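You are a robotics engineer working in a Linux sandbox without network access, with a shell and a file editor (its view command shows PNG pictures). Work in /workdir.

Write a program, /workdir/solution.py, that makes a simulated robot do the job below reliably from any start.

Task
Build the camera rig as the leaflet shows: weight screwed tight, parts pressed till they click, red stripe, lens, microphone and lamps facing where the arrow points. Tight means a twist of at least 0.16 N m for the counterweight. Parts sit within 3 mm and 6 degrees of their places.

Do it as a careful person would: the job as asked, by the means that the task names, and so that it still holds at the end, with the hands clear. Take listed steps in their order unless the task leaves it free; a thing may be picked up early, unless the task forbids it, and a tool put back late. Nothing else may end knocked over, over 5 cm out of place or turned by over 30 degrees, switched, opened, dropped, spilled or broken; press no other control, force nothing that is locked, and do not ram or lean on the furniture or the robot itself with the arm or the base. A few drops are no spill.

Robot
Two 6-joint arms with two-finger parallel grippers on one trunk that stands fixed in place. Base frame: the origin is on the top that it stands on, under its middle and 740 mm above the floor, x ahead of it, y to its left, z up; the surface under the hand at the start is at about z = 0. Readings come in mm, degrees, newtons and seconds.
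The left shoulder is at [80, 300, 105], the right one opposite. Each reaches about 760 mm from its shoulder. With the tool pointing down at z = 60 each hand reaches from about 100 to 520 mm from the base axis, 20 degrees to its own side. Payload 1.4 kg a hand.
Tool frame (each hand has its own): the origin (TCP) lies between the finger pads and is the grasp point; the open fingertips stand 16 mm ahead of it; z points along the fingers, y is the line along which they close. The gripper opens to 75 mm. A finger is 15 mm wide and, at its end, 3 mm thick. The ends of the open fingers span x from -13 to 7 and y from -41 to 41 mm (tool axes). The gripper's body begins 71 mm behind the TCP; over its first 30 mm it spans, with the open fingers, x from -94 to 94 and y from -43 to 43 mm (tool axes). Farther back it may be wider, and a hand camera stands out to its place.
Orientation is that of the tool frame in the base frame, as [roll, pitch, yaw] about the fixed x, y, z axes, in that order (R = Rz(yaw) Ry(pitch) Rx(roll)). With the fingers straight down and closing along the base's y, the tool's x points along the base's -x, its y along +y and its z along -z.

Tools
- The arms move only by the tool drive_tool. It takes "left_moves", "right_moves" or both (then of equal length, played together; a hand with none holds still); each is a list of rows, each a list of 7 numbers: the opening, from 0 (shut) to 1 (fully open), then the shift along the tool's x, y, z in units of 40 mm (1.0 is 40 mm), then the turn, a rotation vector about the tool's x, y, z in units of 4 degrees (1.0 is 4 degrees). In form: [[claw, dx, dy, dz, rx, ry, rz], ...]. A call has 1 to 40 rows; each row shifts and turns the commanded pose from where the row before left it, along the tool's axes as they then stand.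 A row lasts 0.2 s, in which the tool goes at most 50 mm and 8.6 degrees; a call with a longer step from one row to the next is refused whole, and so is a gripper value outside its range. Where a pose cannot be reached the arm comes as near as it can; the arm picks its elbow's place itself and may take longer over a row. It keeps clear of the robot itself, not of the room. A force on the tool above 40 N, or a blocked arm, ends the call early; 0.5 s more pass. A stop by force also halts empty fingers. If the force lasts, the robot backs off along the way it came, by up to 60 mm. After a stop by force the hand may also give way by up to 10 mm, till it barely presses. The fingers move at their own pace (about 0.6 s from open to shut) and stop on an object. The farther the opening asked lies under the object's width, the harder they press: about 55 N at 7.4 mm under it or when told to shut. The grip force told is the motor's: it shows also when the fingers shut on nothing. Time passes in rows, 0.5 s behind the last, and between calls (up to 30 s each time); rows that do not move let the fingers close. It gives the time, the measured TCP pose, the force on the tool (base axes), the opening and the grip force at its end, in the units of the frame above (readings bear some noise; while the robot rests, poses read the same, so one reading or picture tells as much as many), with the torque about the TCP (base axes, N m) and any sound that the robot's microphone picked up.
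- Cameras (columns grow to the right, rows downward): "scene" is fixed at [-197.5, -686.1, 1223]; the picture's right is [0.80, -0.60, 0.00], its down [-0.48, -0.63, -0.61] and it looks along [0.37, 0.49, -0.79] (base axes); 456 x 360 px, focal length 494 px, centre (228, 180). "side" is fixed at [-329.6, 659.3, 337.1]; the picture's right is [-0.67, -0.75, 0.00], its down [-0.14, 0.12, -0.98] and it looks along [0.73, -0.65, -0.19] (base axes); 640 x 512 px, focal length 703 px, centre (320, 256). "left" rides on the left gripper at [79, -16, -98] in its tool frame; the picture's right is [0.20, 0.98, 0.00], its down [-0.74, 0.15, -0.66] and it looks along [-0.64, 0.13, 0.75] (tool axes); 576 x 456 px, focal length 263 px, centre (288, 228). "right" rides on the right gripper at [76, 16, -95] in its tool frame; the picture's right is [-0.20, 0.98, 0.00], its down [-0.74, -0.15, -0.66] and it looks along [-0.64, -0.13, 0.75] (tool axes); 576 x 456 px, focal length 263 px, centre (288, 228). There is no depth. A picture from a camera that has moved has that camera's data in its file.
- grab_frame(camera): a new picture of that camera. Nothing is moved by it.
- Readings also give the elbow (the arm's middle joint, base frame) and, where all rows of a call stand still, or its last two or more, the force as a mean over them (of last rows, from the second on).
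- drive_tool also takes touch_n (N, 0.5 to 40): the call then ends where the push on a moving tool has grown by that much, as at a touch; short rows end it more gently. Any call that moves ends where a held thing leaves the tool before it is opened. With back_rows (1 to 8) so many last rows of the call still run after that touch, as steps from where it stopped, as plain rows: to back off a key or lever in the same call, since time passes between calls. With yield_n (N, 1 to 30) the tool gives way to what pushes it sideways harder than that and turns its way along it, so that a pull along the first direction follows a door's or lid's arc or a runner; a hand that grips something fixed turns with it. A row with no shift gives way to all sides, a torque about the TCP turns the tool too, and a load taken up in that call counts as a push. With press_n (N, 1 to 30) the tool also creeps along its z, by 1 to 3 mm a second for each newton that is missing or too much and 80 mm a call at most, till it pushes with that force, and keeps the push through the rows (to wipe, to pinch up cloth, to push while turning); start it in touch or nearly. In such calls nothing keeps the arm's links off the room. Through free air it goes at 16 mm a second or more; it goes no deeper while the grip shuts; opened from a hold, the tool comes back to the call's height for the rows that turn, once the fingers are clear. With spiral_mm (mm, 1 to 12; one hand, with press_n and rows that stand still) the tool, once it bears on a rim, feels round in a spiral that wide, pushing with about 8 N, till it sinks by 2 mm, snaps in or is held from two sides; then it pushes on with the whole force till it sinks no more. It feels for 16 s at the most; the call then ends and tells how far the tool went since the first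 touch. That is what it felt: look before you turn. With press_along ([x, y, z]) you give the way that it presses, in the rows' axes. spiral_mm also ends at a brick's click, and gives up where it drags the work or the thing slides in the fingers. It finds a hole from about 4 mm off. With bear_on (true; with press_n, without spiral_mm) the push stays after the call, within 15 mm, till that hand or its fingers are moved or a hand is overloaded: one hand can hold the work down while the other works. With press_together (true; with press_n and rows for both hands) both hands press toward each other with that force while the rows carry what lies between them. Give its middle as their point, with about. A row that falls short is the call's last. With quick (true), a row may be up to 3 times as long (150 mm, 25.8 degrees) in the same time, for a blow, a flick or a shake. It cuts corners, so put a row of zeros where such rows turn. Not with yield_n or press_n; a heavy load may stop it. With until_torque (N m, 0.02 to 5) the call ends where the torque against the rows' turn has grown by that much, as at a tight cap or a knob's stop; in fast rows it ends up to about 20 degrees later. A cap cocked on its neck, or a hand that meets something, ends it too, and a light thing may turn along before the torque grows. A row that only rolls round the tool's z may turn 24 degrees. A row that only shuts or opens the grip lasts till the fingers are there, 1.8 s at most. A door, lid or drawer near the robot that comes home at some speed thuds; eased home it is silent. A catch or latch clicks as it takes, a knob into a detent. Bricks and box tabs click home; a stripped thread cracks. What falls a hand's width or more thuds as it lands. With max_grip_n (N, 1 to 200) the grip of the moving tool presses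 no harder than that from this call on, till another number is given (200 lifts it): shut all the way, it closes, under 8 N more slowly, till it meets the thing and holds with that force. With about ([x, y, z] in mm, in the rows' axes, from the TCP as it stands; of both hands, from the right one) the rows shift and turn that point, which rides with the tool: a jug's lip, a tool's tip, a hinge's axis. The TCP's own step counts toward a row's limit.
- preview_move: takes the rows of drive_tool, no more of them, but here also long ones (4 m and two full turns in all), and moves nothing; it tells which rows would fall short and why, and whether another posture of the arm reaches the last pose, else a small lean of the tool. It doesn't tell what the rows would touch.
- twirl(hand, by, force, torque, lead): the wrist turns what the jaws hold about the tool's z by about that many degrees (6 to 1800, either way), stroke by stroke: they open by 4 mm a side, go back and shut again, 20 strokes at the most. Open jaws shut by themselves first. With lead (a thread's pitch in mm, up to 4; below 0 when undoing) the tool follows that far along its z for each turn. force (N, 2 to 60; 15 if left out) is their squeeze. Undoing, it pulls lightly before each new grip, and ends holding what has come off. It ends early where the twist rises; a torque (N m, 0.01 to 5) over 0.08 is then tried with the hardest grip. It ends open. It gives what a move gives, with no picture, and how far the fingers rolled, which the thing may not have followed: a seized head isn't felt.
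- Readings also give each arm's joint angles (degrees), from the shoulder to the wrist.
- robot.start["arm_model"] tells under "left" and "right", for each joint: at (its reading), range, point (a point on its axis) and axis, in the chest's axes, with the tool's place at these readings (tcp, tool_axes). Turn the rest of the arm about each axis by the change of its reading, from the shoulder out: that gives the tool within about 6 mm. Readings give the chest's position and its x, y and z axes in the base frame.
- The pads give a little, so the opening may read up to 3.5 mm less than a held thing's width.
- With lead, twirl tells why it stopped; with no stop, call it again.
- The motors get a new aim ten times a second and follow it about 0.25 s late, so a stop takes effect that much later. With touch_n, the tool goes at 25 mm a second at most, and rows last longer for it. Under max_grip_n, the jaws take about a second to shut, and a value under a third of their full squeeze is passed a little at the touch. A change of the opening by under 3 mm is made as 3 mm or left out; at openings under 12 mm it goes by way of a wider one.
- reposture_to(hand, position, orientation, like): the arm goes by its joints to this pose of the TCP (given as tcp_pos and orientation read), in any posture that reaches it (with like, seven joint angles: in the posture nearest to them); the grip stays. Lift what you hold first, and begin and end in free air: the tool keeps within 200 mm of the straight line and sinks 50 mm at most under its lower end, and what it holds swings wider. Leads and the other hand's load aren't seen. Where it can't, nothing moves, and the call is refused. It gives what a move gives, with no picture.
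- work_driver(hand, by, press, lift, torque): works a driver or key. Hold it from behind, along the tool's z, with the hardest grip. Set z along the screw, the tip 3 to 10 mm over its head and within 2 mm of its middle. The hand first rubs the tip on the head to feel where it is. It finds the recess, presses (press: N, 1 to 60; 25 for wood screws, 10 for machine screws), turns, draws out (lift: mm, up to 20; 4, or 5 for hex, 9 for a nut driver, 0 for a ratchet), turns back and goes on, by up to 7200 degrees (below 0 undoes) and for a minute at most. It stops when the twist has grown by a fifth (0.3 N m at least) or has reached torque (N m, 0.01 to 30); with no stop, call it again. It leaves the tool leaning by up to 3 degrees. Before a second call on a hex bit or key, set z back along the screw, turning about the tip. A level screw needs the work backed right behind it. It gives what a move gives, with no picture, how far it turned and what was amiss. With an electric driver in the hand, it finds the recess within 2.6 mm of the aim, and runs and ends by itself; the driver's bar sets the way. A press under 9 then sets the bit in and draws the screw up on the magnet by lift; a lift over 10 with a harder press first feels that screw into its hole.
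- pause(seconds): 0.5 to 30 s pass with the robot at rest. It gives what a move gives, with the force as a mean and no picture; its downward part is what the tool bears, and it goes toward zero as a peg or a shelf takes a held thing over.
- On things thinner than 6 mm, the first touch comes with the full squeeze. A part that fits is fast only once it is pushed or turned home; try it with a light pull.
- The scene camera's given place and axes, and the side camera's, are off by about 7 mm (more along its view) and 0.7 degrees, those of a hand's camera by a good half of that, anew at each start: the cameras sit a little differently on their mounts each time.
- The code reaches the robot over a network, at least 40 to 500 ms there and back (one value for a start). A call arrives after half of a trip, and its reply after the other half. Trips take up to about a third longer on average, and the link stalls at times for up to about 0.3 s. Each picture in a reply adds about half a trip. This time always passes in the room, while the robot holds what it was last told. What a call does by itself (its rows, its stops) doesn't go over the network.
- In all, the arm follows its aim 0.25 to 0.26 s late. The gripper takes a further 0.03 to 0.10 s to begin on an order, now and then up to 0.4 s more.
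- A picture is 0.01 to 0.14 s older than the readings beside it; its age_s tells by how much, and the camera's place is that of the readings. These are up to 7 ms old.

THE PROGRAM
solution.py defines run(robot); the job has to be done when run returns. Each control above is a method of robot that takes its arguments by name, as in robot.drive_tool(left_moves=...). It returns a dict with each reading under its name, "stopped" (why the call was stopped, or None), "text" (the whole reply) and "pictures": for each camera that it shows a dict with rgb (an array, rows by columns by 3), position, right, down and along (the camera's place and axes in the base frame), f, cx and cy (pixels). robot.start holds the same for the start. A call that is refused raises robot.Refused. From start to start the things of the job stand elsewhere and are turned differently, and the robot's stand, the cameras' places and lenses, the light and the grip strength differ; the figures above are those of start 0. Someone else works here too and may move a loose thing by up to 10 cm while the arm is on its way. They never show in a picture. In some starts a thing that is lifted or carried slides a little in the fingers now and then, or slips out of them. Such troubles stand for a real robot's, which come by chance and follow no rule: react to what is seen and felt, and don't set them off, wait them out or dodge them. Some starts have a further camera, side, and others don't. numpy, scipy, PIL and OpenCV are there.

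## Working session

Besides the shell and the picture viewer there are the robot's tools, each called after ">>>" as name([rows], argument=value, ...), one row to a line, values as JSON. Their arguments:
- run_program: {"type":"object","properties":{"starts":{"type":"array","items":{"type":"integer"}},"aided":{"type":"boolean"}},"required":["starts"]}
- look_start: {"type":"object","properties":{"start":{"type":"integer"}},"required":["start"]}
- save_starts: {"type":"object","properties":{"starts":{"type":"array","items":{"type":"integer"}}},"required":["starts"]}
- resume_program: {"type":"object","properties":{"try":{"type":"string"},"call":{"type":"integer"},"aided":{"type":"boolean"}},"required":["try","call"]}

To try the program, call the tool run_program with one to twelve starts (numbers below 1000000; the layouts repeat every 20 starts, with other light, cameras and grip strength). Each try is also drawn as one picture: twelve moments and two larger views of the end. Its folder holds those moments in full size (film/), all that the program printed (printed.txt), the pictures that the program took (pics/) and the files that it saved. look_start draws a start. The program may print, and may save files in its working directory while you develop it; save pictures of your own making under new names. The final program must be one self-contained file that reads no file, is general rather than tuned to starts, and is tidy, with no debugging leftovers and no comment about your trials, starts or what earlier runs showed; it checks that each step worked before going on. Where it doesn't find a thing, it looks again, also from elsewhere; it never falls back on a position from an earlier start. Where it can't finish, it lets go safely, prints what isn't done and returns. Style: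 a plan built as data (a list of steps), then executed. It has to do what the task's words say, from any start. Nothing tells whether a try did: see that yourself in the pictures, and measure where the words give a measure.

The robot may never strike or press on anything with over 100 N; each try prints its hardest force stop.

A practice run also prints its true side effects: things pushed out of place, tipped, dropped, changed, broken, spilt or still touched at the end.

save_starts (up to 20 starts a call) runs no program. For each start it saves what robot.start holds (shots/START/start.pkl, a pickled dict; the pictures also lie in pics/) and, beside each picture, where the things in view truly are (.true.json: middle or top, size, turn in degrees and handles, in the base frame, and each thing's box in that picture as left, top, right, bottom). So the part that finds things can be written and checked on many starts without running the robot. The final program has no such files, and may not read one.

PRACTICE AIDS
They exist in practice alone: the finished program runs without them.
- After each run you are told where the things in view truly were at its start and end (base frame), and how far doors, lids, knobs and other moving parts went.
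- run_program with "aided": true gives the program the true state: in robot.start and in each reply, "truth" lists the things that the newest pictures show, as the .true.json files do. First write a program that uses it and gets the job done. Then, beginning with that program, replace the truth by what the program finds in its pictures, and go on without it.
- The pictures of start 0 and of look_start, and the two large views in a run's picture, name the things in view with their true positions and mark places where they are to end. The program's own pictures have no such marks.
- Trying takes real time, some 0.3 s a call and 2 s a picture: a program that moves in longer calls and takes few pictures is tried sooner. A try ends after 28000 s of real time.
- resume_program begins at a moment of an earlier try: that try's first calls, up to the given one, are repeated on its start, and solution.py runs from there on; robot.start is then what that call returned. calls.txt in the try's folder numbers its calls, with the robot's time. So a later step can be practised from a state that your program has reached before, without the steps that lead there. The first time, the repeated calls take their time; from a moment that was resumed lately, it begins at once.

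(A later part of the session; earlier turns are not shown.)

>>> run_program(starts=[130,131,132,133,134,135,136,137,138,139], aided=true)

```text
start 130: the program ran to its end; ended at 1977 s after 784 calls; force stops 0; side effects: none; picture: runs/019_start130/film.png
truly, at the start (base frame, mm): rig foot middle [317.0, 16.0, 28.0], turned -90.0 degrees; lamp filter middle [273.0, -274.0, 49.0], turned -90.0 degrees; lamp filter middle [323.0, -274.0, 49.0], turned -90.0 degrees; counterweight middle [195.0, -123.0, 24.0], turned 21.0 degrees; column middle [267.0, 156.0, 65.0], turned -90.0 degrees; cross rail middle [464.0, 17.0, 24.0], turned -90.0 degrees; camera middle [279.0, 253.0, 47.0], turned 109.0 degrees; microphone middle [444.0, 304.0, 33.0], turned 127.0 degrees; video lamp middle [402.0, -291.0, 58.0], turned -58.0 degrees; video lamp middle [523.0, -266.0, 54.0], turned 48.0 degrees; filter stand middle [298.0, -274.0, 18.0], turned -90.0 degrees; green napkin middle [434.0, -478.0, 20.0], its own corners [[363.0, -566.0, 6.0], [509.0, -558.0, 6.0], [512.0, -422.0, 7.0], [354.0, -428.0, 5.0]], 27% lying open; camera rig leaflet middle [623.0, 260.0, 133.0], turned -90.0 degrees; napkin tub middle [433.0, -545.0, 30.0], turned -90.0 degrees; towel tub middle [433.0, 575.0, 30.0], turned -90.0 degrees; blue tea towel middle [437.0, 577.0, 20.0], its own corners [[512.0, 485.0, 12.0], [474.0, 681.0, 5.0], [358.0, 675.0, 22.0], [354.0, 484.0, 44.0]], 25% lying open
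truly, at the end (base frame, mm): rig foot middle [318.0, 16.0, 28.0], turned -90.0 degrees; lamp filter middle [273.0, -274.0, 49.0], turned -90.0 degrees; lamp filter middle [323.0, -274.0, 49.0], turned -90.0 degrees; counterweight middle [380.0, 16.0, 43.0], turned 128.0 degrees; column middle [303.0, 16.0, 82.0], turned -90.0 degrees; cross rail middle [303.0, 16.0, 141.0], turned -89.0 degrees; camera middle [284.0, 15.0, 180.0], turned -89.0 degrees; microphone middle [296.0, 16.0, 232.0], turned -90.0 degrees; video lamp middle [305.0, -99.0, 191.0], turned -89.0 degrees; video lamp middle [248.0, 228.0, 58.0], turned 26.0 degrees; green napkin middle [434.0, -478.0, 20.0], its own corners [[363.0, -566.0, 6.0], [509.0, -558.0, 6.0], [512.0, -422.0, 7.0], [354.0, -428.0, 5.0]], 27% lying open; napkin tub middle [433.0, -545.0, 30.0], turned -90.0 degrees; towel tub middle [433.0, 575.0, 30.0], turned -90.0 degrees; blue tea towel middle [437.0, 577.0, 20.0], its own corners [[512.0, 485.0, 12.0], [474.0, 681.0, 5.0], [358.0, 675.0, 22.0], [354.0, 484.0, 44.0]], 25% lying open; red napkin middle [433.0, -611.0, 20.0], its own corners [[355.0, -664.0, 23.0], [513.0, -670.0, 7.0], [512.0, -547.0, 5.0], [358.0, -548.0, 10.0]], 24% lying open; filter stand middle [298.0, -274.0, 18.0], turned -90.0 degrees
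Setback: the weight slipped out of the fingers.
Setback: no way was found to bring the counterweight.
Setback: no way was found to bring the counterweight.
Setback: no way was found to bring the counterweight.
Setback: the weight did not go over its stud.
Setback: the weight did not go over its stud.
Setback: the left arm was stopped on its way.
Setback: the left arm did not get where it was sent.
Setback: the left arm was stopped on its way.
Setback: the left arm was stopped on its way.
Setback: the left arm was stopped on its way.
Setback: the left arm was stopped on its way.
Setback: the left arm was stopped on its way.
Not done: press the second lamp.
Not done: slide the first filter.
Not done: slide the second filter.
Not done: inspect the rig.
calls 784 cpu 893 wall 2873

start 131: the program ran to its end; ended at 1133 s after 504 calls; force stops 0; side effects: none; picture: runs/019_start131/film.png
truly, at the start (base frame, mm): rig foot middle [318.0, -70.0, 28.0], turned -90.0 degrees; lamp filter middle [273.0, -360.0, 49.0], turned -90.0 degrees; lamp filter middle [323.0, -360.0, 49.0], turned -90.0 degrees; counterweight middle [196.0, -205.0, 24.0], turned -164.0 degrees; column middle [268.0, 70.0, 65.0], turned -90.0 degrees; cross rail middle [465.0, -70.0, 24.0], turned -90.0 degrees; camera middle [213.0, 181.0, 47.0], turned 148.0 degrees; microphone middle [428.0, 257.0, 33.0], turned -68.0 degrees; video lamp middle [499.0, -371.0, 58.0], turned -97.0 degrees; video lamp middle [440.0, -329.0, 58.0], turned -92.0 degrees; filter stand middle [298.0, -360.0, 18.0], turned -90.0 degrees; towel tub middle [433.0, 475.0, 30.0], turned -90.0 degrees; blue tea towel middle [437.0, 477.0, 20.0], its own corners [[512.0, 385.0, 12.0], [474.0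, 581.0, 5.0], [358.0, 575.0, 22.0], [354.0, 384.0, 44.0]], 25% lying open; prep board middle [353.0, -70.0, 5.0], turned -90.0 degrees; orange t-shirt middle [641.0, -225.0, 40.0], its own corners (two of the hem, then the upper outer ends) [[661.0, -175.0, 5.0], [657.0, -240.0, 6.0], [662.0, -310.0, 5.0], [600.0, -159.0, 5.0]], the middle of its top edge [649.0, -277.0, 52.0], 17% lying open; camera rig leaflet middle [629.0, 147.0, 133.0], turned -91.0 degrees
truly, at the end (base frame, mm): rig foot middle [318.0, -70.0, 28.0], turned -90.0 degrees; lamp filter middle [299.0, 44.0, 222.0], turned -90.0 degrees; lamp filter middle [296.0, -184.0, 222.0], turned -90.0 degrees; counterweight middle [380.0, -70.0, 43.0], turned 121.0 degrees; column middle [303.0, -70.0, 82.0], turned -178.0 degrees; cross rail middle [303.0, -70.0, 141.0], turned -91.0 degrees; camera middle [284.0, -70.0, 180.0], turned -91.0 degrees; microphone middle [296.0, -70.0, 232.0], turned -90.0 degrees; video lamp middle [305.0, 45.0, 191.0], turned -90.0 degrees; video lamp middle [302.0, -185.0, 191.0], turned -90.0 degrees; filter stand middle [298.0, -360.0, 18.0], turned -90.0 degrees; blue tea towel middle [437.0, 477.0, 20.0], its own corners [[512.0, 385.0, 12.0], [474.0, 581.0, 5.0], [358.0, 575.0, 22.0], [354.0, 384.0, 44.0]], 25% lying open; towel tub middle [433.0, 475.0, 30.0], turned -90.0 degrees; green napkin middle [434.0, -578.0, 20.0], its own corners [[363.0, -666.0, 6.0], [509.0, -658.0, 6.0], [512.0, -522.0, 7.0], [354.0, -528.0, 5.0]], 27% lying open; napkin tub middle [433.0, -645.0, 30.0], turned -90.0 degrees; red napkin middle [433.0, -711.0, 20.0], its own corners [[355.0, -764.0, 23.0], [513.0, -770.0, 7.0], [512.0, -647.0, 5.0], [358.0, -648.0, 10.0]], 24% lying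 open
Setback: the weight is not where it was.
calls 504 cpu 255 wall 1631

start 132: the program ran to its end; ended at 1605 s after 676 calls; force stops 0; side effects: none; picture: runs/019_start132/film.png
truly, at the start (base frame, mm): rig foot middle [318.0, -70.0, 28.0], turned -90.0 degrees; lamp filter middle [273.0, -360.0, 49.0], turned -90.0 degrees; lamp filter middle [323.0, -360.0, 49.0], turned -90.0 degrees; counterweight middle [252.0, -211.0, 26.0], turned -32.0 degrees; column middle [268.0, 70.0, 65.0], turned -90.0 degrees; cross rail middle [465.0, -70.0, 24.0], turned -90.0 degrees; camera middle [195.0, 196.0, 47.0], turned -98.0 degrees; microphone middle [393.0, 237.0, 33.0], turned -175.0 degrees; video lamp middle [488.0, -331.0, 58.0], turned 176.0 degrees; video lamp middle [602.0, -403.0, 14.0], turned -103.0 degrees; filter stand middle [298.0, -360.0, 18.0], turned -90.0 degrees; towel tub middle [433.0, 475.0, 30.0], turned -90.0 degrees; blue tea towel middle [437.0, 477.0, 20.0], its own corners [[512.0, 385.0, 12.0], [474.0, 581.0, 5.0], [358.0, 575.0, 22.0], [354.0, 384.0, 44.0]], 25% lying open; prep board middle [353.0, -70.0, 5.0], turned -90.0 degrees; camera rig leaflet middle [634.0, 164.0, 133.0], turned -91.0 degrees; orange t-shirt middle [641.0, -224.0, 40.0], its own corners (two of the hem, then the upper outer ends) [[662.0, -174.0, 5.0], [657.0, -239.0, 6.0], [662.0, -309.0, 5.0], [600.0, -157.0, 5.0]], the middle of its top edge [649.0, -279.0, 46.0], 17% lying open
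truly, at the end (base frame, mm): rig foot middle [319.0, -70.0, 28.0], turned -90.0 degrees; lamp filter middle [294.0, 44.0, 222.0], turned -87.0 degrees; lamp filter middle [302.0, -184.0, 222.0], turned -88.0 degrees; counterweight middle [381.0, -70.0, 43.0], turned -88.0 degrees; column middle [304.0, -70.0, 82.0], turned -178.0 degrees; cross rail middle [304.0, -70.0, 141.0], turned -88.0 degrees; camera middle [285.0, -71.0, 180.0], turned -88.0 degrees; microphone middle [297.0, -70.0, 232.0], turned -87.0 degrees; video lamp middle [307.0, -185.0, 191.0], turned -88.0 degrees; video lamp middle [300.0, 45.0, 191.0], turned -87.0 degrees; filter stand middle [298.0, -360.0, 18.0], turned -90.0 degrees; blue tea towel middle [437.0, 477.0, 20.0], its own corners [[512.0, 385.0, 12.0], [474.0, 581.0, 5.0], [358.0, 575.0, 22.0], [354.0, 384.0, 44.0]], 25% lying open; towel tub middle [433.0, 475.0, 30.0], turned -90.0 degrees; green napkin middle [434.0, -578.0, 20.0], its own corners [[363.0, -666.0, 6.0], [509.0, -658.0, 6.0], [512.0, -522.0, 7.0], [354.0, -528.0, 5.0]], 27% lying open; napkin tub middle [433.0, -645.0, 30.0], turned -90.0 degrees; red napkin middle [433.0, -711.0, 20.0], its own corners [[355.0, -764.0, 23.0], [513.0, -770.0, 7.0], [512.0, -647.0, 5.0], [358.0, -648.0, 10.0]], 24% lying open
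Setback: the rail is not where it was.
Setback: no way was found to bring the second lamp.
Setback: no way was found to bring the second lamp.
Setback: no way was found to bring the second lamp.
Setback: no way was found to bring the second lamp.
Setback: no way was found to bring the second lamp.
calls 676 cpu 351 wall 2046

start 133: the program ran to its end; ended at 1124 s after 487 calls; force stops 0; side effects: none; picture: runs/019_start133/film.png
truly, at the start (base frame, mm): rig foot middle [318.0, 30.0, 28.0], turned -90.0 degrees; lamp filter middle [273.0, -260.0, 49.0], turned -90.0 degrees; lamp filter middle [323.0, -260.0, 49.0], turned -90.0 degrees; counterweight middle [299.0, -90.0, 26.0], turned 150.0 degrees; column middle [268.0, 170.0, 65.0], turned -90.0 degrees; cross rail middle [465.0, 30.0, 24.0], turned -90.0 degrees; camera middle [268.0, 298.0, 47.0], turned 122.0 degrees; microphone middle [450.0, 329.0, 33.0], turned 130.0 degrees; video lamp middle [528.0, -262.0, 48.0], turned -75.0 degrees; video lamp middle [444.0, -338.0, 58.0], turned 25.0 degrees; filter stand middle [298.0, -260.0, 18.0], turned -90.0 degrees; green napkin middle [434.0, -478.0, 20.0], its own corners [[363.0, -566.0, 6.0], [509.0, -558.0, 6.0], [512.0, -422.0, 7.0], [354.0, -428.0, 5.0]], 27% lying open; camera rig leaflet middle [623.0, 260.0, 133.0], turned -90.0 degrees; napkin tub middle [433.0, -545.0, 30.0], turned -90.0 degrees; prep board middle [353.0, 30.0, 5.0], turned -90.0 degrees; towel tub middle [433.0, 575.0, 30.0], turned -90.0 degrees
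truly, at the end (base frame, mm): rig foot middle [319.0, 30.0, 28.0], turned -90.0 degrees; lamp filter middle [296.0, 144.0, 222.0], turned -90.0 degrees; lamp filter middle [300.0, -84.0, 222.0], turned -89.0 degrees; counterweight middle [381.0, 30.0, 43.0], turned -180.0 degrees; column middle [304.0, 30.0, 82.0], turned -90.0 degrees; cross rail middle [304.0, 30.0, 141.0], turned -89.0 degrees; camera middle [285.0, 30.0, 180.0], turned -89.0 degrees; microphone middle [297.0, 30.0, 232.0], turned -90.0 degrees; video lamp middle [306.0, -85.0, 191.0], turned -88.0 degrees; video lamp middle [303.0, 145.0, 191.0], turned -89.0 degrees; green napkin middle [438.0, -479.0, 20.0], its own corners [[366.0, -566.0, 6.0], [512.0, -559.0, 6.0], [517.0, -424.0, 7.0], [358.0, -427.0, 5.0]], 28% lying open; napkin tub middle [436.0, -546.0, 30.0], turned -91.0 degrees; blue tea towel middle [437.0, 577.0, 20.0], its own corners [[512.0, 485.0, 12.0], [474.0, 681.0, 5.0], [358.0, 675.0, 22.0], [354.0, 484.0, 44.0]], 25% lying open; towel tub middle [433.0, 575.0, 30.0], turned -90.0 degrees; red napkin middle [436.0, -611.0, 20.0], its own corners [[357.0, -664.0, 23.0], [514.0, -671.0, 7.0], [516.0, -549.0, 5.0], [361.0, -547.0, 10.0]], 25% lying open; filter stand middle [296.0, -260.0, 18.0], turned -90.0 degrees
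calls 487 cpu 190 wall 1583

start 134: the program ran to its end; ended at 1127 s after 516 calls; force stops 0; side effects: none; picture: runs/019_start134/film.png
truly, at the start (base frame, mm): rig foot middle [268.0, -20.0, 28.0], turned -90.0 degrees; lamp filter middle [223.0, -310.0, 49.0], turned -90.0 degrees; lamp filter middle [273.0, -310.0, 49.0], turned -90.0 degrees; counterweight middle [188.0, -165.0, 26.0], turned 149.0 degrees; column middle [218.0, 120.0, 65.0], turned -90.0 degrees; cross rail middle [415.0, -20.0, 24.0], turned -90.0 degrees; camera middle [188.0, 236.0, 47.0], turned 171.0 degrees; microphone middle [313.0, 283.0, 33.0], turned -25.0 degrees; video lamp middle [257.0, -152.0, 58.0], turned -80.0 degrees; video lamp middle [439.0, -352.0, 58.0], turned -15.0 degrees; filter stand middle [248.0, -310.0, 18.0], turned -90.0 degrees; camera rig leaflet middle [573.0, 210.0, 133.0], turned -90.0 degrees; orange t-shirt middle [591.0, -175.0, 40.0], its own corners (two of the hem, then the upper outer ends) [[611.0, -125.0, 5.0], [607.0, -190.0, 6.0], [612.0, -260.0, 5.0], [550.0, -109.0, 5.0]], the middle of its top edge [599.0, -227.0, 52.0], 17% lying open; laundry tub middle [596.0, -175.0, 35.0], turned -90.0 degrees; blue tea towel middle [387.0, 527.0, 20.0], its own corners [[462.0, 435.0, 12.0], [424.0, 631.0, 5.0], [308.0, 625.0, 22.0], [304.0, 434.0, 44.0]], 25% lying open; towel tub middle [383.0, 525.0, 30.0], turned -90.0 degrees
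truly, at the end (base frame, mm): rig foot middle [268.0, -20.0, 28.0], turned -90.0 degrees; lamp filter middle [243.0, 93.0, 222.0], turned -88.0 degrees; lamp filter middle [251.0, -134.0, 222.0], turned -88.0 degrees; counterweight middle [330.0, -20.0, 43.0], turned 146.0 degrees; column middle [253.0, -20.0, 82.0], turned -88.0 degrees; cross rail middle [253.0, -20.0, 141.0], turned -88.0 degrees; camera middle [234.0, -21.0, 180.0], turned -88.0 degrees; microphone middle [246.0, -20.0, 232.0], turned -87.0 degrees; video lamp middle [257.0, -135.0, 191.0], turned -88.0 degrees; video lamp middle [250.0, 94.0, 191.0], turned -88.0 degrees; green napkin middle [384.0, -528.0, 20.0], its own corners [[313.0, -616.0, 6.0], [459.0, -608.0, 6.0], [462.0, -472.0, 7.0], [304.0, -478.0, 5.0]], 27% lying open; blue tea towel middle [387.0, 527.0, 20.0], its own corners [[462.0, 435.0, 12.0], [424.0, 631.0, 5.0], [308.0, 625.0, 22.0], [304.0, 434.0, 44.0]], 25% lying open; towel tub middle [383.0, 525.0, 30.0], turned -90.0 degrees; napkin tub middle [383.0, -595.0, 30.0], turned -90.0 degrees; filter stand middle [248.0, -310.0, 18.0], turned -90.0 degrees; red napkin middle [383.0, -661.0, 20.0], its own corners [[305.0, -714.0, 23.0], [463.0, -720.0, 7.0], [462.0, -597.0, 5.0], [308.0, -598.0, 10.0]], 24% lying open
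Setback: there is no clear way for the left arm.
calls 516 cpu 238 wall 1689

start 135: the program ran to its end; ended at 1174 s after 475 calls; force stops 0; side effects: none; picture: runs/019_start135/film.png
truly, at the start (base frame, mm): rig foot middle [318.0, -70.0, 28.0], turned -90.0 degrees; lamp filter middle [273.0, -360.0, 49.0], turned -90.0 degrees; lamp filter middle [323.0, -360.0, 49.0], turned -90.0 degrees; counterweight middle [246.0, -242.0, 26.0], turned -81.0 degrees; column middle [268.0, 70.0, 65.0], turned -90.0 degrees; cross rail middle [472.0, -101.0, 24.0], turned 101.0 degrees; camera middle [157.0, 116.0, 37.0], turned -75.0 degrees; microphone middle [461.0, 207.0, 33.0], turned 163.0 degrees; video lamp middle [377.0, -304.0, 58.0], turned -73.0 degrees; video lamp middle [445.0, -435.0, 58.0], turned 43.0 degrees; filter stand middle [298.0, -360.0, 18.0], turned -90.0 degrees; towel tub middle [433.0, 475.0, 30.0], turned -90.0 degrees; blue tea towel middle [437.0, 477.0, 20.0], its own corners [[512.0, 385.0, 12.0], [474.0, 581.0, 5.0], [358.0, 575.0, 22.0], [354.0, 384.0, 44.0]], 25% lying open; camera rig leaflet middle [623.0, 160.0, 133.0], turned -90.0 degrees; prep board middle [353.0, -70.0, 5.0], turned -90.0 degrees; orange t-shirt middle [641.0, -225.0, 40.0], its own corners (two of the hem, then the upper outer ends) [[661.0, -175.0, 5.0], [657.0, -240.0, 6.0], [662.0, -310.0, 5.0], [600.0, -159.0, 5.0]], the middle of its top edge [649.0, -277.0, 52.0], 17% lying open
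truly, at the end (base frame, mm): rig foot middle [318.0, -70.0, 28.0], turned -90.0 degrees; lamp filter middle [298.0, 45.0, 223.0], turned -88.0 degrees; lamp filter middle [298.0, -184.0, 222.0], turned -89.0 degrees; counterweight middle [380.0, -70.0, 43.0], turned -129.0 degrees; column middle [303.0, -70.0, 82.0], turned -178.0 degrees; cross rail middle [303.0, -70.0, 141.0], turned -90.0 degrees; camera middle [284.0, -70.0, 180.0], turned -90.0 degrees; microphone middle [296.0, -70.0, 232.0], turned -89.0 degrees; video lamp middle [304.0, -185.0, 191.0], turned -89.0 degrees; video lamp middle [303.0, 45.0, 191.0], turned -88.0 degrees; filter stand middle [298.0, -360.0, 18.0], turned -90.0 degrees; blue tea towel middle [437.0, 477.0, 20.0], its own corners [[512.0, 385.0, 12.0], [474.0, 581.0, 5.0], [358.0, 575.0, 22.0], [354.0, 384.0, 44.0]], 25% lying open; towel tub middle [433.0, 475.0, 30.0], turned -90.0 degrees; green napkin middle [434.0, -578.0, 20.0], its own corners [[363.0, -666.0, 6.0], [509.0, -658.0, 6.0], [512.0, -522.0, 7.0], [354.0, -528.0, 5.0]], 27% lying open; napkin tub middle [433.0, -645.0, 30.0], turned -90.0 degrees; red napkin middle [433.0, -711.0, 20.0], its own corners [[355.0, -764.0, 23.0], [513.0, -770.0, 7.0], [512.0, -647.0, 5.0], [358.0, -648.0, 10.0]], 24% lying open
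calls 475 cpu 203 wall 1617

start 136: the program ran to its end; ended at 966 s after 442 calls; force stops 0; side effects: none; picture: runs/019_start136/film.png
truly, at the start (base frame, mm): rig foot middle [318.0, -170.0, 28.0], turned -90.0 degrees; lamp filter middle [273.0, -460.0, 49.0], turned -90.0 degrees; lamp filter middle [323.0, -460.0, 49.0], turned -90.0 degrees; counterweight middle [278.0, -325.0, 26.0], turned -172.0 degrees; column middle [268.0, -30.0, 65.0], turned -90.0 degrees; cross rail middle [453.0, -122.0, 24.0], turned 91.0 degrees; camera middle [219.0, 66.0, 47.0], turned -160.0 degrees; microphone middle [337.0, 48.0, 33.0], turned -161.0 degrees; video lamp middle [403.0, -538.0, 58.0], turned -154.0 degrees; video lamp middle [530.0, -445.0, 48.0], turned 95.0 degrees; blue tea towel middle [437.0, 377.0, 20.0], its own corners [[512.0, 285.0, 12.0], [474.0, 481.0, 5.0], [358.0, 475.0, 22.0], [354.0, 284.0, 44.0]], 25% lying open; towel tub middle [433.0, 375.0, 30.0], turned -90.0 degrees; filter stand middle [298.0, -460.0, 18.0], turned -90.0 degrees; green napkin middle [434.0, -678.0, 20.0], its own corners [[363.0, -766.0, 6.0], [509.0, -758.0, 6.0], [512.0, -622.0, 7.0], [354.0, -628.0, 5.0]], 27% lying open; camera rig leaflet middle [637.0, 57.0, 133.0], turned -90.0 degrees; napkin tub middle [433.0, -745.0, 30.0], turned -90.0 degrees
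truly, at the end (base frame, mm): rig foot middle [318.0, -170.0, 28.0], turned -90.0 degrees; lamp filter middle [295.0, -54.0, 222.0], turned -89.0 degrees; lamp filter middle [300.0, -285.0, 222.0], turned -89.0 degrees; counterweight middle [380.0, -169.0, 43.0], turned -103.0 degrees; column middle [303.0, -170.0, 82.0], turned -179.0 degrees; cross rail middle [303.0, -170.0, 141.0], turned -89.0 degrees; camera middle [284.0, -170.0, 180.0], turned -89.0 degrees; microphone middle [296.0, -170.0, 232.0], turned -88.0 degrees; video lamp middle [306.0, -285.0, 191.0], turned -89.0 degrees; video lamp middle [301.0, -55.0, 191.0], turned -89.0 degrees; filter stand middle [298.0, -460.0, 18.0], turned -90.0 degrees; blue tea towel middle [437.0, 377.0, 20.0], its own corners [[512.0, 285.0, 12.0], [474.0, 481.0, 5.0], [358.0, 475.0, 22.0], [354.0, 284.0, 44.0]], 25% lying open; towel tub middle [433.0, 375.0, 30.0], turned -90.0 degrees; green napkin middle [434.0, -678.0, 20.0], its own corners [[363.0, -766.0, 6.0], [509.0, -758.0, 6.0], [512.0, -622.0, 7.0], [354.0, -628.0, 5.0]], 27% lying open; napkin tub middle [433.0, -745.0, 30.0], turned -90.0 degrees; prep board middle [353.0, -170.0, 5.0], turned -90.0 degrees
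calls 442 cpu 182 wall 1415

start 137: the program ran to its end; ended at 1810 s after 711 calls; force stops 2, the hardest at 43 N; side effects: none; picture: runs/019_start137/film.png
truly, at the start (base frame, mm): rig foot middle [318.0, 30.0, 28.0], turned -90.0 degrees; lamp filter middle [273.0, -260.0, 49.0], turned -90.0 degrees; lamp filter middle [323.0, -260.0, 49.0], turned -90.0 degrees; counterweight middle [305.0, -134.0, 26.0], turned 109.0 degrees; column middle [268.0, 170.0, 65.0], turned -90.0 degrees; cross rail middle [465.0, 30.0, 24.0], turned -90.0 degrees; camera middle [262.0, 237.0, 47.0], turned 2.0 degrees; microphone middle [400.0, 343.0, 33.0], turned -27.0 degrees; video lamp middle [473.0, -199.0, 58.0], turned 40.0 degrees; video lamp middle [495.0, -281.0, 58.0], turned 55.0 degrees; filter stand middle [298.0, -260.0, 18.0], turned -90.0 degrees; green napkin middle [434.0, -478.0, 20.0], its own corners [[363.0, -566.0, 6.0], [509.0, -558.0, 6.0], [512.0, -422.0, 7.0], [354.0, -428.0, 5.0]], 27% lying open; camera rig leaflet middle [623.0, 260.0, 133.0], turned -90.0 degrees; napkin tub middle [433.0, -545.0, 30.0], turned -90.0 degrees; prep board middle [353.0, 30.0, 5.0], turned -90.0 degrees; towel tub middle [433.0, 575.0, 30.0], turned -90.0 degrees
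truly, at the end (base frame, mm): rig foot middle [318.0, 30.0, 28.0], turned -90.0 degrees; lamp filter middle [298.0, -84.0, 222.0], turned -89.0 degrees; lamp filter middle [349.0, -199.0, 23.0], turned -73.0 degrees; counterweight middle [380.0, 30.0, 43.0], turned 167.0 degrees; column middle [303.0, 30.0, 82.0], turned -89.0 degrees; cross rail middle [303.0, 30.0, 141.0], turned -89.0 degrees; camera middle [9.0, 115.0, 44.0], turned -160.0 degrees; microphone middle [26.0, 66.0, 39.0], turned -161.0 degrees; video lamp middle [305.0, -85.0, 191.0], turned -89.0 degrees; video lamp middle [301.0, 145.0, 191.0], turned -88.0 degrees; green napkin middle [434.0, -478.0, 20.0], its own corners [[363.0, -566.0, 6.0], [509.0, -558.0, 6.0], [512.0, -422.0, 7.0], [354.0, -428.0, 5.0]], 27% lying open; napkin tub middle [433.0, -545.0, 30.0], turned -90.0 degrees; red napkin middle [433.0, -611.0, 20.0], its own corners [[355.0, -664.0, 23.0], [513.0, -670.0, 7.0], [512.0, -547.0, 5.0], [358.0, -548.0, 10.0]], 24% lying open; towel tub middle [433.0, 575.0, 30.0], turned -90.0 degrees; blue tea towel middle [437.0, 577.0, 20.0], its own corners [[512.0, 485.0, 12.0], [474.0, 681.0, 5.0], [358.0, 675.0, 22.0], [354.0, 484.0, 44.0]], 25% lying open; filter stand middle [299.0, -260.0, 18.0], turned -90.0 degrees
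Setback: the fingers shut to 0.0 mm on the filter.
Setback: the fingers shut to 0.0 mm on the filter.
Setback: the fingers shut to 0.0 mm on the filter.
Setback: the fingers shut to 0.0 mm on the filter.
Setback: the fingers shut to 0.0 mm on the filter.
Setback: the fingers shut to 0.0 mm on the filter.
Setback: the fingers shut to 0.0 mm on the filter.
solution.py:2299: UserWarning: Gimbal lock detected. Setting third angle to zero since it is not possible to uniquely determine all angles.
  self.eyes.check([arm], [body])
While leaving off: the filter is not where it was.
Not done: slide the second filter.
Not done: inspect the rig.
calls 711 cpu 442 wall 2464

start 138: the program ran to its end; ended at 973 s after 463 calls; force stops 0; side effects: none; picture: runs/019_start138/film.png
truly, at the start (base frame, mm): rig foot middle [325.0, -168.0, 28.0], turned -90.0 degrees; lamp filter middle [279.0, -457.0, 49.0], turned -90.0 degrees; lamp filter middle [329.0, -458.0, 49.0], turned -90.0 degrees; counterweight middle [242.0, -311.0, 26.0], turned 28.0 degrees; column middle [275.0, -27.0, 65.0], turned -90.0 degrees; cross rail middle [472.0, -168.0, 24.0], turned -90.0 degrees; camera middle [220.0, 67.0, 47.0], turned -14.0 degrees; microphone middle [344.0, 87.0, 33.0], turned -117.0 degrees; video lamp middle [396.0, -516.0, 58.0], turned 75.0 degrees; video lamp middle [596.0, -511.0, 35.0], turned -59.0 degrees; blue tea towel middle [437.0, 377.0, 20.0], its own corners [[512.0, 285.0, 12.0], [474.0, 481.0, 5.0], [358.0, 475.0, 22.0], [354.0, 284.0, 44.0]], 25% lying open; towel tub middle [433.0, 375.0, 30.0], turned -90.0 degrees; filter stand middle [304.0, -458.0, 18.0], turned -90.0 degrees; green napkin middle [434.0, -678.0, 20.0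], its own corners [[363.0, -766.0, 6.0], [509.0, -758.0, 6.0], [512.0, -622.0, 7.0], [354.0, -628.0, 5.0]], 27% lying open; camera rig leaflet middle [632.0, 55.0, 133.0], turned -90.0 degrees; napkin tub middle [433.0, -745.0, 30.0], turned -90.0 degrees
truly, at the end (base frame, mm): rig foot middle [325.0, -167.0, 28.0], turned -90.0 degrees; lamp filter middle [302.0, -53.0, 222.0], turned -89.0 degrees; lamp filter middle [306.0, -283.0, 222.0], turned -89.0 degrees; counterweight middle [387.0, -167.0, 43.0], turned -23.0 degrees; column middle [310.0, -167.0, 82.0], turned -178.0 degrees; cross rail middle [310.0, -167.0, 141.0], turned -89.0 degrees; camera middle [291.0, -168.0, 180.0], turned -89.0 degrees; microphone middle [303.0, -168.0, 232.0], turned -88.0 degrees; video lamp middle [312.0, -282.0, 191.0], turned -89.0 degrees; video lamp middle [308.0, -53.0, 191.0], turned -89.0 degrees; filter stand middle [304.0, -458.0, 18.0], turned -90.0 degrees; blue tea towel middle [437.0, 377.0, 20.0], its own corners [[512.0, 285.0, 12.0], [474.0, 481.0, 5.0], [358.0, 475.0, 22.0], [354.0, 284.0, 44.0]], 25% lying open; towel tub middle [433.0, 375.0, 30.0], turned -90.0 degrees; green napkin middle [434.0, -678.0, 20.0], its own corners [[363.0, -766.0, 6.0], [509.0, -758.0, 6.0], [512.0, -622.0, 7.0], [354.0, -628.0, 5.0]], 27% lying open; napkin tub middle [433.0, -745.0, 30.0], turned -90.0 degrees; red napkin middle [433.0, -811.0, 20.0], its own corners [[355.0, -864.0, 23.0], [513.0, -870.0, 7.0], [512.0, -747.0, 5.0], [358.0, -748.0, 10.0]], 24% lying open
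calls 463 cpu 192 wall 1430

start 139: the program ran to its end; ended at 980 s after 484 calls; force stops 0; side effects: none; picture: runs/019_start139/film.png
truly, at the start (base frame, mm): rig foot middle [318.0, -20.0, 28.0], turned -90.0 degrees; lamp filter middle [273.0, -310.0, 49.0], turned -90.0 degrees; lamp filter middle [323.0, -310.0, 49.0], turned -90.0 degrees; counterweight middle [291.0, -187.0, 26.0], turned 16.0 degrees; column middle [268.0, 120.0, 65.0], turned -90.0 degrees; cross rail middle [465.0, -20.0, 24.0], turned -90.0 degrees; camera middle [255.0, 259.0, 47.0], turned 173.0 degrees; microphone middle [449.0, 228.0, 33.0], turned -13.0 degrees; video lamp middle [423.0, -262.0, 58.0], turned -48.0 degrees; video lamp middle [526.0, -389.0, 48.0], turned -41.0 degrees; filter stand middle [298.0, -310.0, 18.0], turned -90.0 degrees; camera rig leaflet middle [628.0, 193.0, 133.0], turned -90.0 degrees; towel tub middle [433.0, 525.0, 30.0], turned -90.0 degrees; green napkin middle [434.0, -528.0, 20.0], its own corners [[363.0, -616.0, 6.0], [509.0, -608.0, 6.0], [512.0, -472.0, 7.0], [354.0, -478.0, 5.0]], 27% lying open; blue tea towel middle [437.0, 527.0, 20.0], its own corners [[512.0, 435.0, 12.0], [474.0, 631.0, 5.0], [358.0, 625.0, 22.0], [354.0, 434.0, 44.0]], 25% lying open; orange t-shirt middle [641.0, -175.0, 40.0], its own corners (two of the hem, then the upper outer ends) [[661.0, -125.0, 5.0], [657.0, -190.0, 6.0], [662.0, -260.0, 5.0], [600.0, -109.0, 5.0]], the middle of its top edge [649.0, -227.0, 52.0], 17% lying open
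truly, at the end (base frame, mm): rig foot middle [318.0, -20.0, 28.0], turned -90.0 degrees; lamp filter middle [297.0, 95.0, 222.0], turned -90.0 degrees; lamp filter middle [296.0, -134.0, 222.0], turned 89.0 degrees; counterweight middle [380.0, -20.0, 43.0], turned 94.0 degrees; column middle [303.0, -20.0, 82.0], turned -90.0 degrees; cross rail middle [303.0, -20.0, 141.0], turned -90.0 degrees; camera middle [284.0, -20.0, 180.0], turned -90.0 degrees; microphone middle [296.0, -20.0, 232.0], turned -91.0 degrees; video lamp middle [303.0, -135.0, 191.0], turned -90.0 degrees; video lamp middle [304.0, 95.0, 191.0], turned -90.0 degrees; green napkin middle [434.0, -528.0, 20.0], its own corners [[363.0, -616.0, 6.0], [509.0, -608.0, 6.0], [512.0, -472.0, 7.0], [354.0, -478.0, 5.0]], 27% lying open; filter stand middle [298.0, -310.0, 18.0], turned -90.0 degrees; blue tea towel middle [437.0, 527.0, 20.0], its own corners [[512.0, 435.0, 12.0], [474.0, 631.0, 5.0], [358.0, 625.0, 22.0], [354.0, 434.0, 44.0]], 25% lying open; towel tub middle [433.0, 525.0, 30.0], turned -90.0 degrees; napkin tub middle [433.0, -595.0, 30.0], turned -90.0 degrees; red napkin middle [433.0, -661.0, 20.0], its own corners [[355.0, -714.0, 23.0], [513.0, -720.0, 7.0], [512.0, -597.0, 5.0], [358.0, -598.0, 10.0]], 24% lying open
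calls 484 cpu 192 wall 1429
```

```bash
cd /workdir; cat tr.sh; grep -n "STEP\|LEG\|SETBACK\|RECOVER\|WORLD" runs/019_start130/trace.txt | cut -c1-150 | grep -v WORLD | head -70
```

```text
# compact trace: tr.sh RUN FROM TO
awk -v a=$2 -v b=$3 '{ if (match($0,/#[0-9]+/)) n=substr($0,RSTART+1,RLENGTH-1)+0; if (n>=a && n<=b) print }' runs/$1/trace.txt | sed -e 's/ drive / /; s/{foot [^}]*}//; s/, /,/g; s/  */ /g; s/stops so far: [0-9]*,the hardest at [0-9]* N//; s/the [a-z]* tool went since the first touch/went/; s/ (left hand)//; s/ (right hand)//' | cut -c1-${4:-230}
1:STEP find parts #0
26:STEP mount counterweight #40
27: LEG take weight left grip 0 tilt 30 cost 2.5 last #40
39: LEG line_up weight left grip 0 tilt 30 cost 2.5 last #47
41:SETBACK #48 Setback('the weight slipped out of the fingers')
42:RECOVER #48 ['weight']
84:STEP mount counterweight #87
85:SETBACK #87 Setback('no way was found to bring the counterweight')
86:RECOVER #87 ['weight']
131:STEP mount counterweight #129
132:SETBACK #129 Setback('no way was found to bring the counterweight')
133:RECOVER #129 ['weight']
178:STEP mount counterweight #171
179:SETBACK #171 Setback('no way was found to bring the counterweight')
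180:RECOVER #171 ['weight']
225:STEP mount counterweight #213
226: LEG take weight left grip 0 tilt 30 cost 2.1 last #213
238: LEG line_up weight left grip 0 tilt 30 cost 2.1 last #220
264:SETBACK #235 Miss('the weight did not go over its stud')
265:STEP mount counterweight #235
266: LEG line_up weight left grip 0 tilt 37 cost 2.5 last #235
293:SETBACK #251 Miss('the weight did not go over its stud')
294: LEG put_away weight #251
295: LEG put_down weight left grip 0 tilt 36 cost 4.6  #251
309:RECOVER #260 []
345:STEP mount counterweight #293
346: LEG take weight right grip 0 tilt 30 cost 2.5 last #293
358: LEG line_up weight right grip 0 tilt 30 cost 2.5 last #300
385:STEP tighten counterweight #314
468:STEP press column #391
469: LEG take column left grip 0 tilt 30 cost 1.7 last #391
483: LEG line_up column left grip 0 tilt 30 cost 1.7 last #400
518:STEP press cross rail #422
519: LEG take rail left grip 0 tilt 30 cost 3.1 last #422
533: LEG line_up rail left grip 0 tilt 30 cost 3.1 last #431
570:STEP press camera #455
571: LEG take camera left grip 1 tilt 15 cost 3.4 last #455
585: LEG line_up camera left grip 1 tilt 15 cost 3.4 last #464
618: LEG press_on_top camera #482
643:STEP press microphone #503
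644: LEG take microphone left grip 0 tilt 0 cost 5.6  #503
656: LEG put_down microphone left grip 0 tilt 0 cost 5.6  #510
669: LEG take microphone left grip 0 tilt 45 cost 2.7 last #518
681: LEG line_up microphone left grip 0 tilt 45 cost 2.7 last #525
719:STEP press first lamp #550
720: LEG take lamp right grip 3 tilt 45 cost 3.6 last #550
733: LEG line_up lamp right grip 3 tilt 45 cost 3.6 last #558
768:STEP press second lamp #580
769: LEG take lamp right grip 0 tilt 45 cost 8.4  #580
782: LEG put_down lamp right grip 0 tilt 45 cost 8.4  #588
796: LEG take lamp left grip 2 tilt 45 cost 3.2 last #597
800:SETBACK #600 Setback('the left arm was stopped on its way')
801:RECOVER #600 []
829:STEP press second lamp #625
830: LEG take lamp left grip 2 tilt 45 cost 3.2 last #625
835:SETBACK #629 Setback('the left arm did not get where it was sent')
836:RECOVER #629 []
868:STEP press second lamp #658
869: LEG take lamp left grip 2 tilt 45 cost 3.2 last #658
872:SETBACK #660 Setback('the left arm was stopped on its way')
873:RECOVER #660 []
901:STEP press second lamp #685
902: LEG take lamp left grip 2 tilt 45 cost 3.2 last #685
905:SETBACK #687 Setback('the left arm was stopped on its way')
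906:RECOVER #687 []
934:STEP press second lamp #712
935: LEG take lamp left grip 2 tilt 45 cost 3.2 last #712
938:SETBACK #714 Setback('the left arm was stopped on its way')
939:RECOVER #714 []
973:STEP press second lamp #745
```

```bash
cd /workdir; bash tr.sh 019_start130 40 48 200; grep WORLD runs/019_start130/trace.txt | head -6 | grep -o "weig[^ ]*\( [^ ]*\)\{5\}"; bash tr.sh 019_start130 213 251 200 | grep -v look; python - <<'E'
import pickle
L=pickle.load(open('runs/019_start130/log.pkl','rb'))
last=None
for i,(n,k,r) in enumerate(L[:300]):
    for t in r.get('truth') or []:
        if t['name']=='counterweight':
            s=(t['centre'],t['tilt'])
            if s!=last and (i<220 or i>252): print(i,s,t['yaw']); last=s
E
```

```text
 #40 r 10 [230.2,-501.9,232.6] F [2.1,-1.7,3.4] o 0.0 
WORLD foot[318,15,27,0,0,-90] boar[353,15,5,0,0,90] stan[299,-276,18,0,0,-90] filt[274,-276,49,0,0,-90] filt[324,-276,49,0,0,-90] leaf[607,261,133,0,0,-90] laun[651,-127,36,0,0,-89] towe[434,578,31,0,
CHECKPOINT #40
STEP mount counterweight #40
 LEG take weight left grip 0 tilt 30 cost 2.5 last #40
 #41 l 36 [199.0,-110.7,88.6] F [-2.2,4.6,-1.8] o 61.9 M [-0.02,-0.01,0.07] {weig 195 -123 24 y21 t24} 
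 #42 look l foot:21/1.00 boar:144/1.00 stan:91/0.92 filt:72/0.98 weig:101/0.70
 #42 look l foot:21/1.00 boar:142/1.00 stan:91/0.92 filt:72/0.98 weig:101/0.68
 CHECK weight moved [0.4,-0.5,1.5,-1.5,-1.1,-0.2] est [195.1,-124.8,23.8,-10.2,21.8,155.2] true [195.0,-123.0,24.0] y 21.0 t 24
 #43 l 3 [193.2,-118.1,57.3] F [0.5,0.9,1.4] o 61.9 M [0.01,0.05,-0.03] {weig 195 -123 24 y21 t24} 
 #44 l 5 [192.9,-123.2,38.9] F [-0.2,2.0,0.8] o 61.9 M [0.04,-0.02,-0.01] {weig 195 -123 24 y21 t24} 
 #45 l 1 {'max_grip_n': 200} [192.9,-122.9,38.2] F [-0.82,2.97,0.25] o 47.7 M [-0.12,-0.07,0.02] {weig 195 -124 24 y21 t23} 
 #46 l 4 [192.3,-120.1,58.4] F [-2.4,3.8,-6.4] o 47.7 M [-0.04,-0.01,-0.02] {weig 193 -121 44 y21 t23} 
 #47 look l foot:17/1.00 boar:144/1.00 stan:66/0.92 filt:12/0.88
 #47 look l foot:17/1.00 boar:147/0.98 stan:66/0.93 filt:12/0.88 weig:72/0.75 | dweig [-0.2,0.1,0.0,0.3,0.3,0.0]
 CHECK weight moved [1.5,1.8,0.8,2.7,-2.0,0.1] est [192.7,-123.1,43.6,-8.5,18.7,155.2] true [193.0,-121.0,44.0] y 21.0 t 23
 LEG line_up weight left grip 0 tilt 30 cost 2.5 last #47
 #48 l 22 [328.9,14.6,135.8] F [1.9,-0.8,1.2] o 0.0 M [0.02,0.02,-0.02] heard: thud | STOP 18: the held thing left the tool {weig 455 102 42 y120 t0} 
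SETBACK #48 Setback('the weight slipped out of the fingers')
RECOVER #48 ['weight']
weig[196, -125, 22, -16, -18, 40]
weig[538, 158, 27, 171, -69, -172]
weig[540, 154, 30, -2, -59, 179]
weig[541, 155, 28, -8, -54, -176]
weig[457, 101, 41, 0, -1, -159]
weig[405, 134, 26, 0, 0, 74]
 #213 r 28 [227.2,-500.5,230.6] F [1.6,-0.6,1.6] o 0.0 M [-0.05,0.0,-0.05] {weig 455 102 42 y120 t0} 
WORLD foot[318,15,27,0,0,-90] boar[353,15,5,0,0,90] stan[299,-276,18,0,0,-90] filt[274,-276,49,0,0,-90] filt[324,-276,49,0,0,-90] leaf[607,261,133,0,0,-90] laun[651,-127,36,0,0,-89] towe[434,578,31,0,
CHECKPOINT #213
STEP mount counterweight #213
 LEG take weight left grip 0 tilt 30 cost 2.1 last #213
 #214 l 22 [454.6,128.6,92.8] F [-6.4,2.0,-1.8] o 58.7 M [0.02,-0.02,-0.01] {weig 455 102 42 y120 t0} 
 CHECK weight moved [1.0,-0.3,0.2,-0.4,0.5,-0.8] est [456.5,100.0,41.5,-0.2,-0.3,-129.9] true [455.0,102.0,42.0] y 120.0 t 0
 #216 l 3 [454.1,109.3,64.4] F [1.1,0.7,2.1] o 58.7 M [-0.01,0.04,-0.02] {weig 455 102 42 y120 t0} 
 #217 l 6 [455.1,99.6,45.5] F [-0.3,0.0,1.6] o 58.7 M [0.01,0.02,0.0] {weig 455 102 42 y120 t0} 
 #218 l 1 {'max_grip_n': 200} [455.0,99.5,44.2] F [2.75,-0.21,1.24] o 47.5 M [-0.07,0.03,0.03] {weig 455 101 42 y120 t0} 
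 #219 l 4 [452.0,101.9,64.3] F [1.5,-0.3,-5.8] o 47.5 M [-0.07,-0.01,-0.03] {weig 452 104 61 y120 t2} 
 CHECK weight moved [-2.8,-2.7,2.2,-0.7,1.3,0.0] est [452.7,105.6,62.7,-2.3,0.8,-130.0] true [452.0,104.0,61.0] y 120.0 t 2
 LEG line_up weight left grip 0 tilt 30 cost 2.1 last #220
 #221 l 18 [380.0,15.0,82.8] F [-3.1,3.4,-5.2] o 47.5 M [0.06,-0.01,0.0] {weig 379 17 79 y160 t1} 
 #222 r 40 [253.8,-18.7,154.1] F [0.0,2.1,0.4] o 0.0 M [-0.1,-0.02,0.05] {weig 379 16 79 y160 t0} 
 #223 r 30 [282.9,-37.4,83.8] F [-0.7,-0.2,3.9] o 0.0 M [-0.06,0.05,-0.03] {weig 379 16 79 y160 t0} 
 CHECK foot moved [0.0,-0.0,-0.0,0.0,-0.0,-0.0] est [317.7,14.9,27.0,-0.0,-0.0,-89.8] true [317.0,16.0,28.0] y -90.0 t 0
 CHECK weight moved [0.2,-0.0,-0.2,-0.2,0.1,-0.0] est [377.4,17.5,80.9,-0.8,1.3,-89.6] true [379.0,16.0,79.0] y 160.0 t 0
 #226 l 6 [382.0,12.9,63.2] F [-0.1,-0.2,-2.2] o 47.3 M [0.04,0.01,0.01] {weig 380 14 59 y159 t1} 
 CHECK weight moved [0.0,-0.0,-0.1,-0.1,0.1,0.0] est [378.9,15.0,61.0,-0.4,0.0,-89.9] true [380.0,14.0,59.0] y 159.0 t 1
 #229 l 1 [382.6,13.0,61.0] F [1.0,-0.7,-2.3] o 47.3 M [0.0,0.02,0.02] {weig 381 14 57 y159 t1} 
 #230 l 6 [382.9,12.4,58.8] F [-2.6,1.4,11.2] o 47.3 M [0.27,0.1,0.06] {weig 382 13 57 y159 t1} 
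 #231 l 1 [383.1,12.2,59.1] F [-7.8,5.2,6.1] o 47.3 M [0.14,0.06,0.03] {weig 382 13 57 y159 t1} 
 #232 l 6 {'press_n': 8,'spiral_mm': 7} [384.1,11.2,59.4] F [-1.75,0.74,6.17] o 47.3 M [0.02,0.17,-0.06] went: [2.6,-0.2,0.0] {weig 385 13 57 y159 t0} 
 #233 l 1 [384.1,11.2,59.9] F [0.6,1.3,-1.9] o 47.3 M [-0.07,-0.07,-0.07] {weig 385 13 57 y159 t0} 
 ENTERED [2.2,2.2,8.8,2.8,-1.6,-0.2] of 8.0
 #234 l 4 [374.7,18.2,76.8] F [0.9,-0.3,-5.5] o 47.3 M [0.01,-0.07,0.02] {weig 374 20 73 y159 t3} 
 CHECK weight moved [-0.4,-0.6,-0.2,-3.6,3.2,0.0] est [372.8,20.3,74.0,-3.3,3.6,-89.7] true [374.0,20.0,73.0] y 159.0 t 3
SETBACK #235 Miss('the weight did not go over its stud')
STEP mount counterweight #235
 LEG line_up weight left grip 0 tilt 37 cost 2.5 last #235
 #236 r 36 [226.2,-500.3,228.1] F [1.1,-0.8,-0.9] o 0.0 M [-0.11,0.02,0.03] {weig 374 19 74 y159 t3} 
 #237 l 3 [380.6,14.1,82.9] F [-3.5,3.0,-5.6] o 47.3 M [0.07,0.11,-0.05] {weig 379 14 79 y158 t1} 
 #238 r 33 [240.8,3.9,102.1] F [-1.8,0.4,1.6] o 0.0 M [-0.06,0.03,0.02] {weig 379 14 79 y158 t1} 
 CHECK foot moved [0.0,0.0,-0.0,0.0,0.0,0.0] est [317.8,14.8,27.0,0.0,0.0,-89.7] true [317.0,16.0,28.0] y -90.0 t 0
 CHECK weight moved [0.0,0.0,-0.1,0.1,-0.1,-0.0] est [378.0,15.5,79.8,-0.7,-0.0,-90.1] true [379.0,14.0,79.0] y 158.0 t 1
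 #241 l 5 [382.6,13.2,65.7] F [0.3,-0.9,-2.8] o 47.3 M [0.01,0.08,-0.01] {weig 382 15 62 y159 t1} 
 CHECK weight moved [-0.0,-0.1,-0.1,-0.1,-0.0,0.0] est [380.2,14.9,62.4,0.1,-0.1,-89.3] true [382.0,15.0,62.0] y 159.0 t 1
 #244 l 1 [381.7,12.9,61.5] F [3.9,-2.3,-3.0] o 47.3 M [0.03,0.11,-0.07] {weig 381 14 58 y158 t1} 
 #245 l 6 [384.5,10.8,59.5] F [-0.4,2.1,6.4] o 47.3 M [0.17,0.16,-0.02] {weig 384 12 57 y158 t0} 
 #246 l 1 [384.5,10.5,59.8] F [-5.7,5.0,1.3] o 47.3 M [0.02,-0.01,0.03] {weig 384 12 57 y158 t0} 
 #247 l 6 {'press_n': 8,'spiral_mm': 7} [386.8,15.6,56.7] F [0.12,-0.94,5.74] o 47.1 M [-0.07,0.01,-0.04] went: [1.0,2.1,-1.6] {weig 385 14 56 y156 t8} 
 #248 l 1 [386.4,16.4,57.5] F [-2.4,-1.1,1.2] o 47.1 M [-0.11,0.01,0.0] {weig 384 15 56 y156 t8} 
 ENTERED [-1.3,5.3,5.6,2.6,-5.7,-0.6] of 8.0
 #249 l 2 [384.8,17.8,57.9] F [-0.1,-1.7,-2.5] o 47.1 M [-0.19,0.0,-0.04] {weig 383 16 56 y156 t9} 
 #250 l 4 [378.9,32.0,72.0] F [2.9,-2.9,-4.5] o 47.1 M [-0.02,0.02,0.06] {weig 377 32 69 y158 t13} 
 CHECK weight moved [-0.0,-0.0,0.0,0.0,0.0,0.0] est [375.4,33.2,69.0,0.0,-0.8,-89.6] true [377.0,32.0,69.0] y 158.0 t 13
SETBACK #251 Miss('the weight did not go over its stud')
 LEG put_away weight #251
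 LEG put_down weight left grip 0 tilt 36 cost 4.6 #251
0 ([195.0, -123.0, 24.0], 24) 21.0
45 ([195.0, -124.0, 24.0], 23) 21.0
46 ([193.0, -121.0, 44.0], 23) 21.0
48 ([455.0, 102.0, 42.0], 0) 120.0
218 ([455.0, 101.0, 42.0], 0) 120.0
219 ([452.0, 104.0, 61.0], 2) 120.0
253 ([404.0, 136.0, 55.0], 7) 128.0
254 ([404.0, 136.0, 54.0], 7) 128.0
255 ([403.0, 135.0, 35.0], 6) 128.0
256 ([403.0, 135.0, 28.0], 6) 127.0
257 ([404.0, 134.0, 26.0], 0) 127.0
298 ([404.0, 135.0, 26.0], 0) 127.0
299 ([399.0, 129.0, 43.0], 2) 127.0
```

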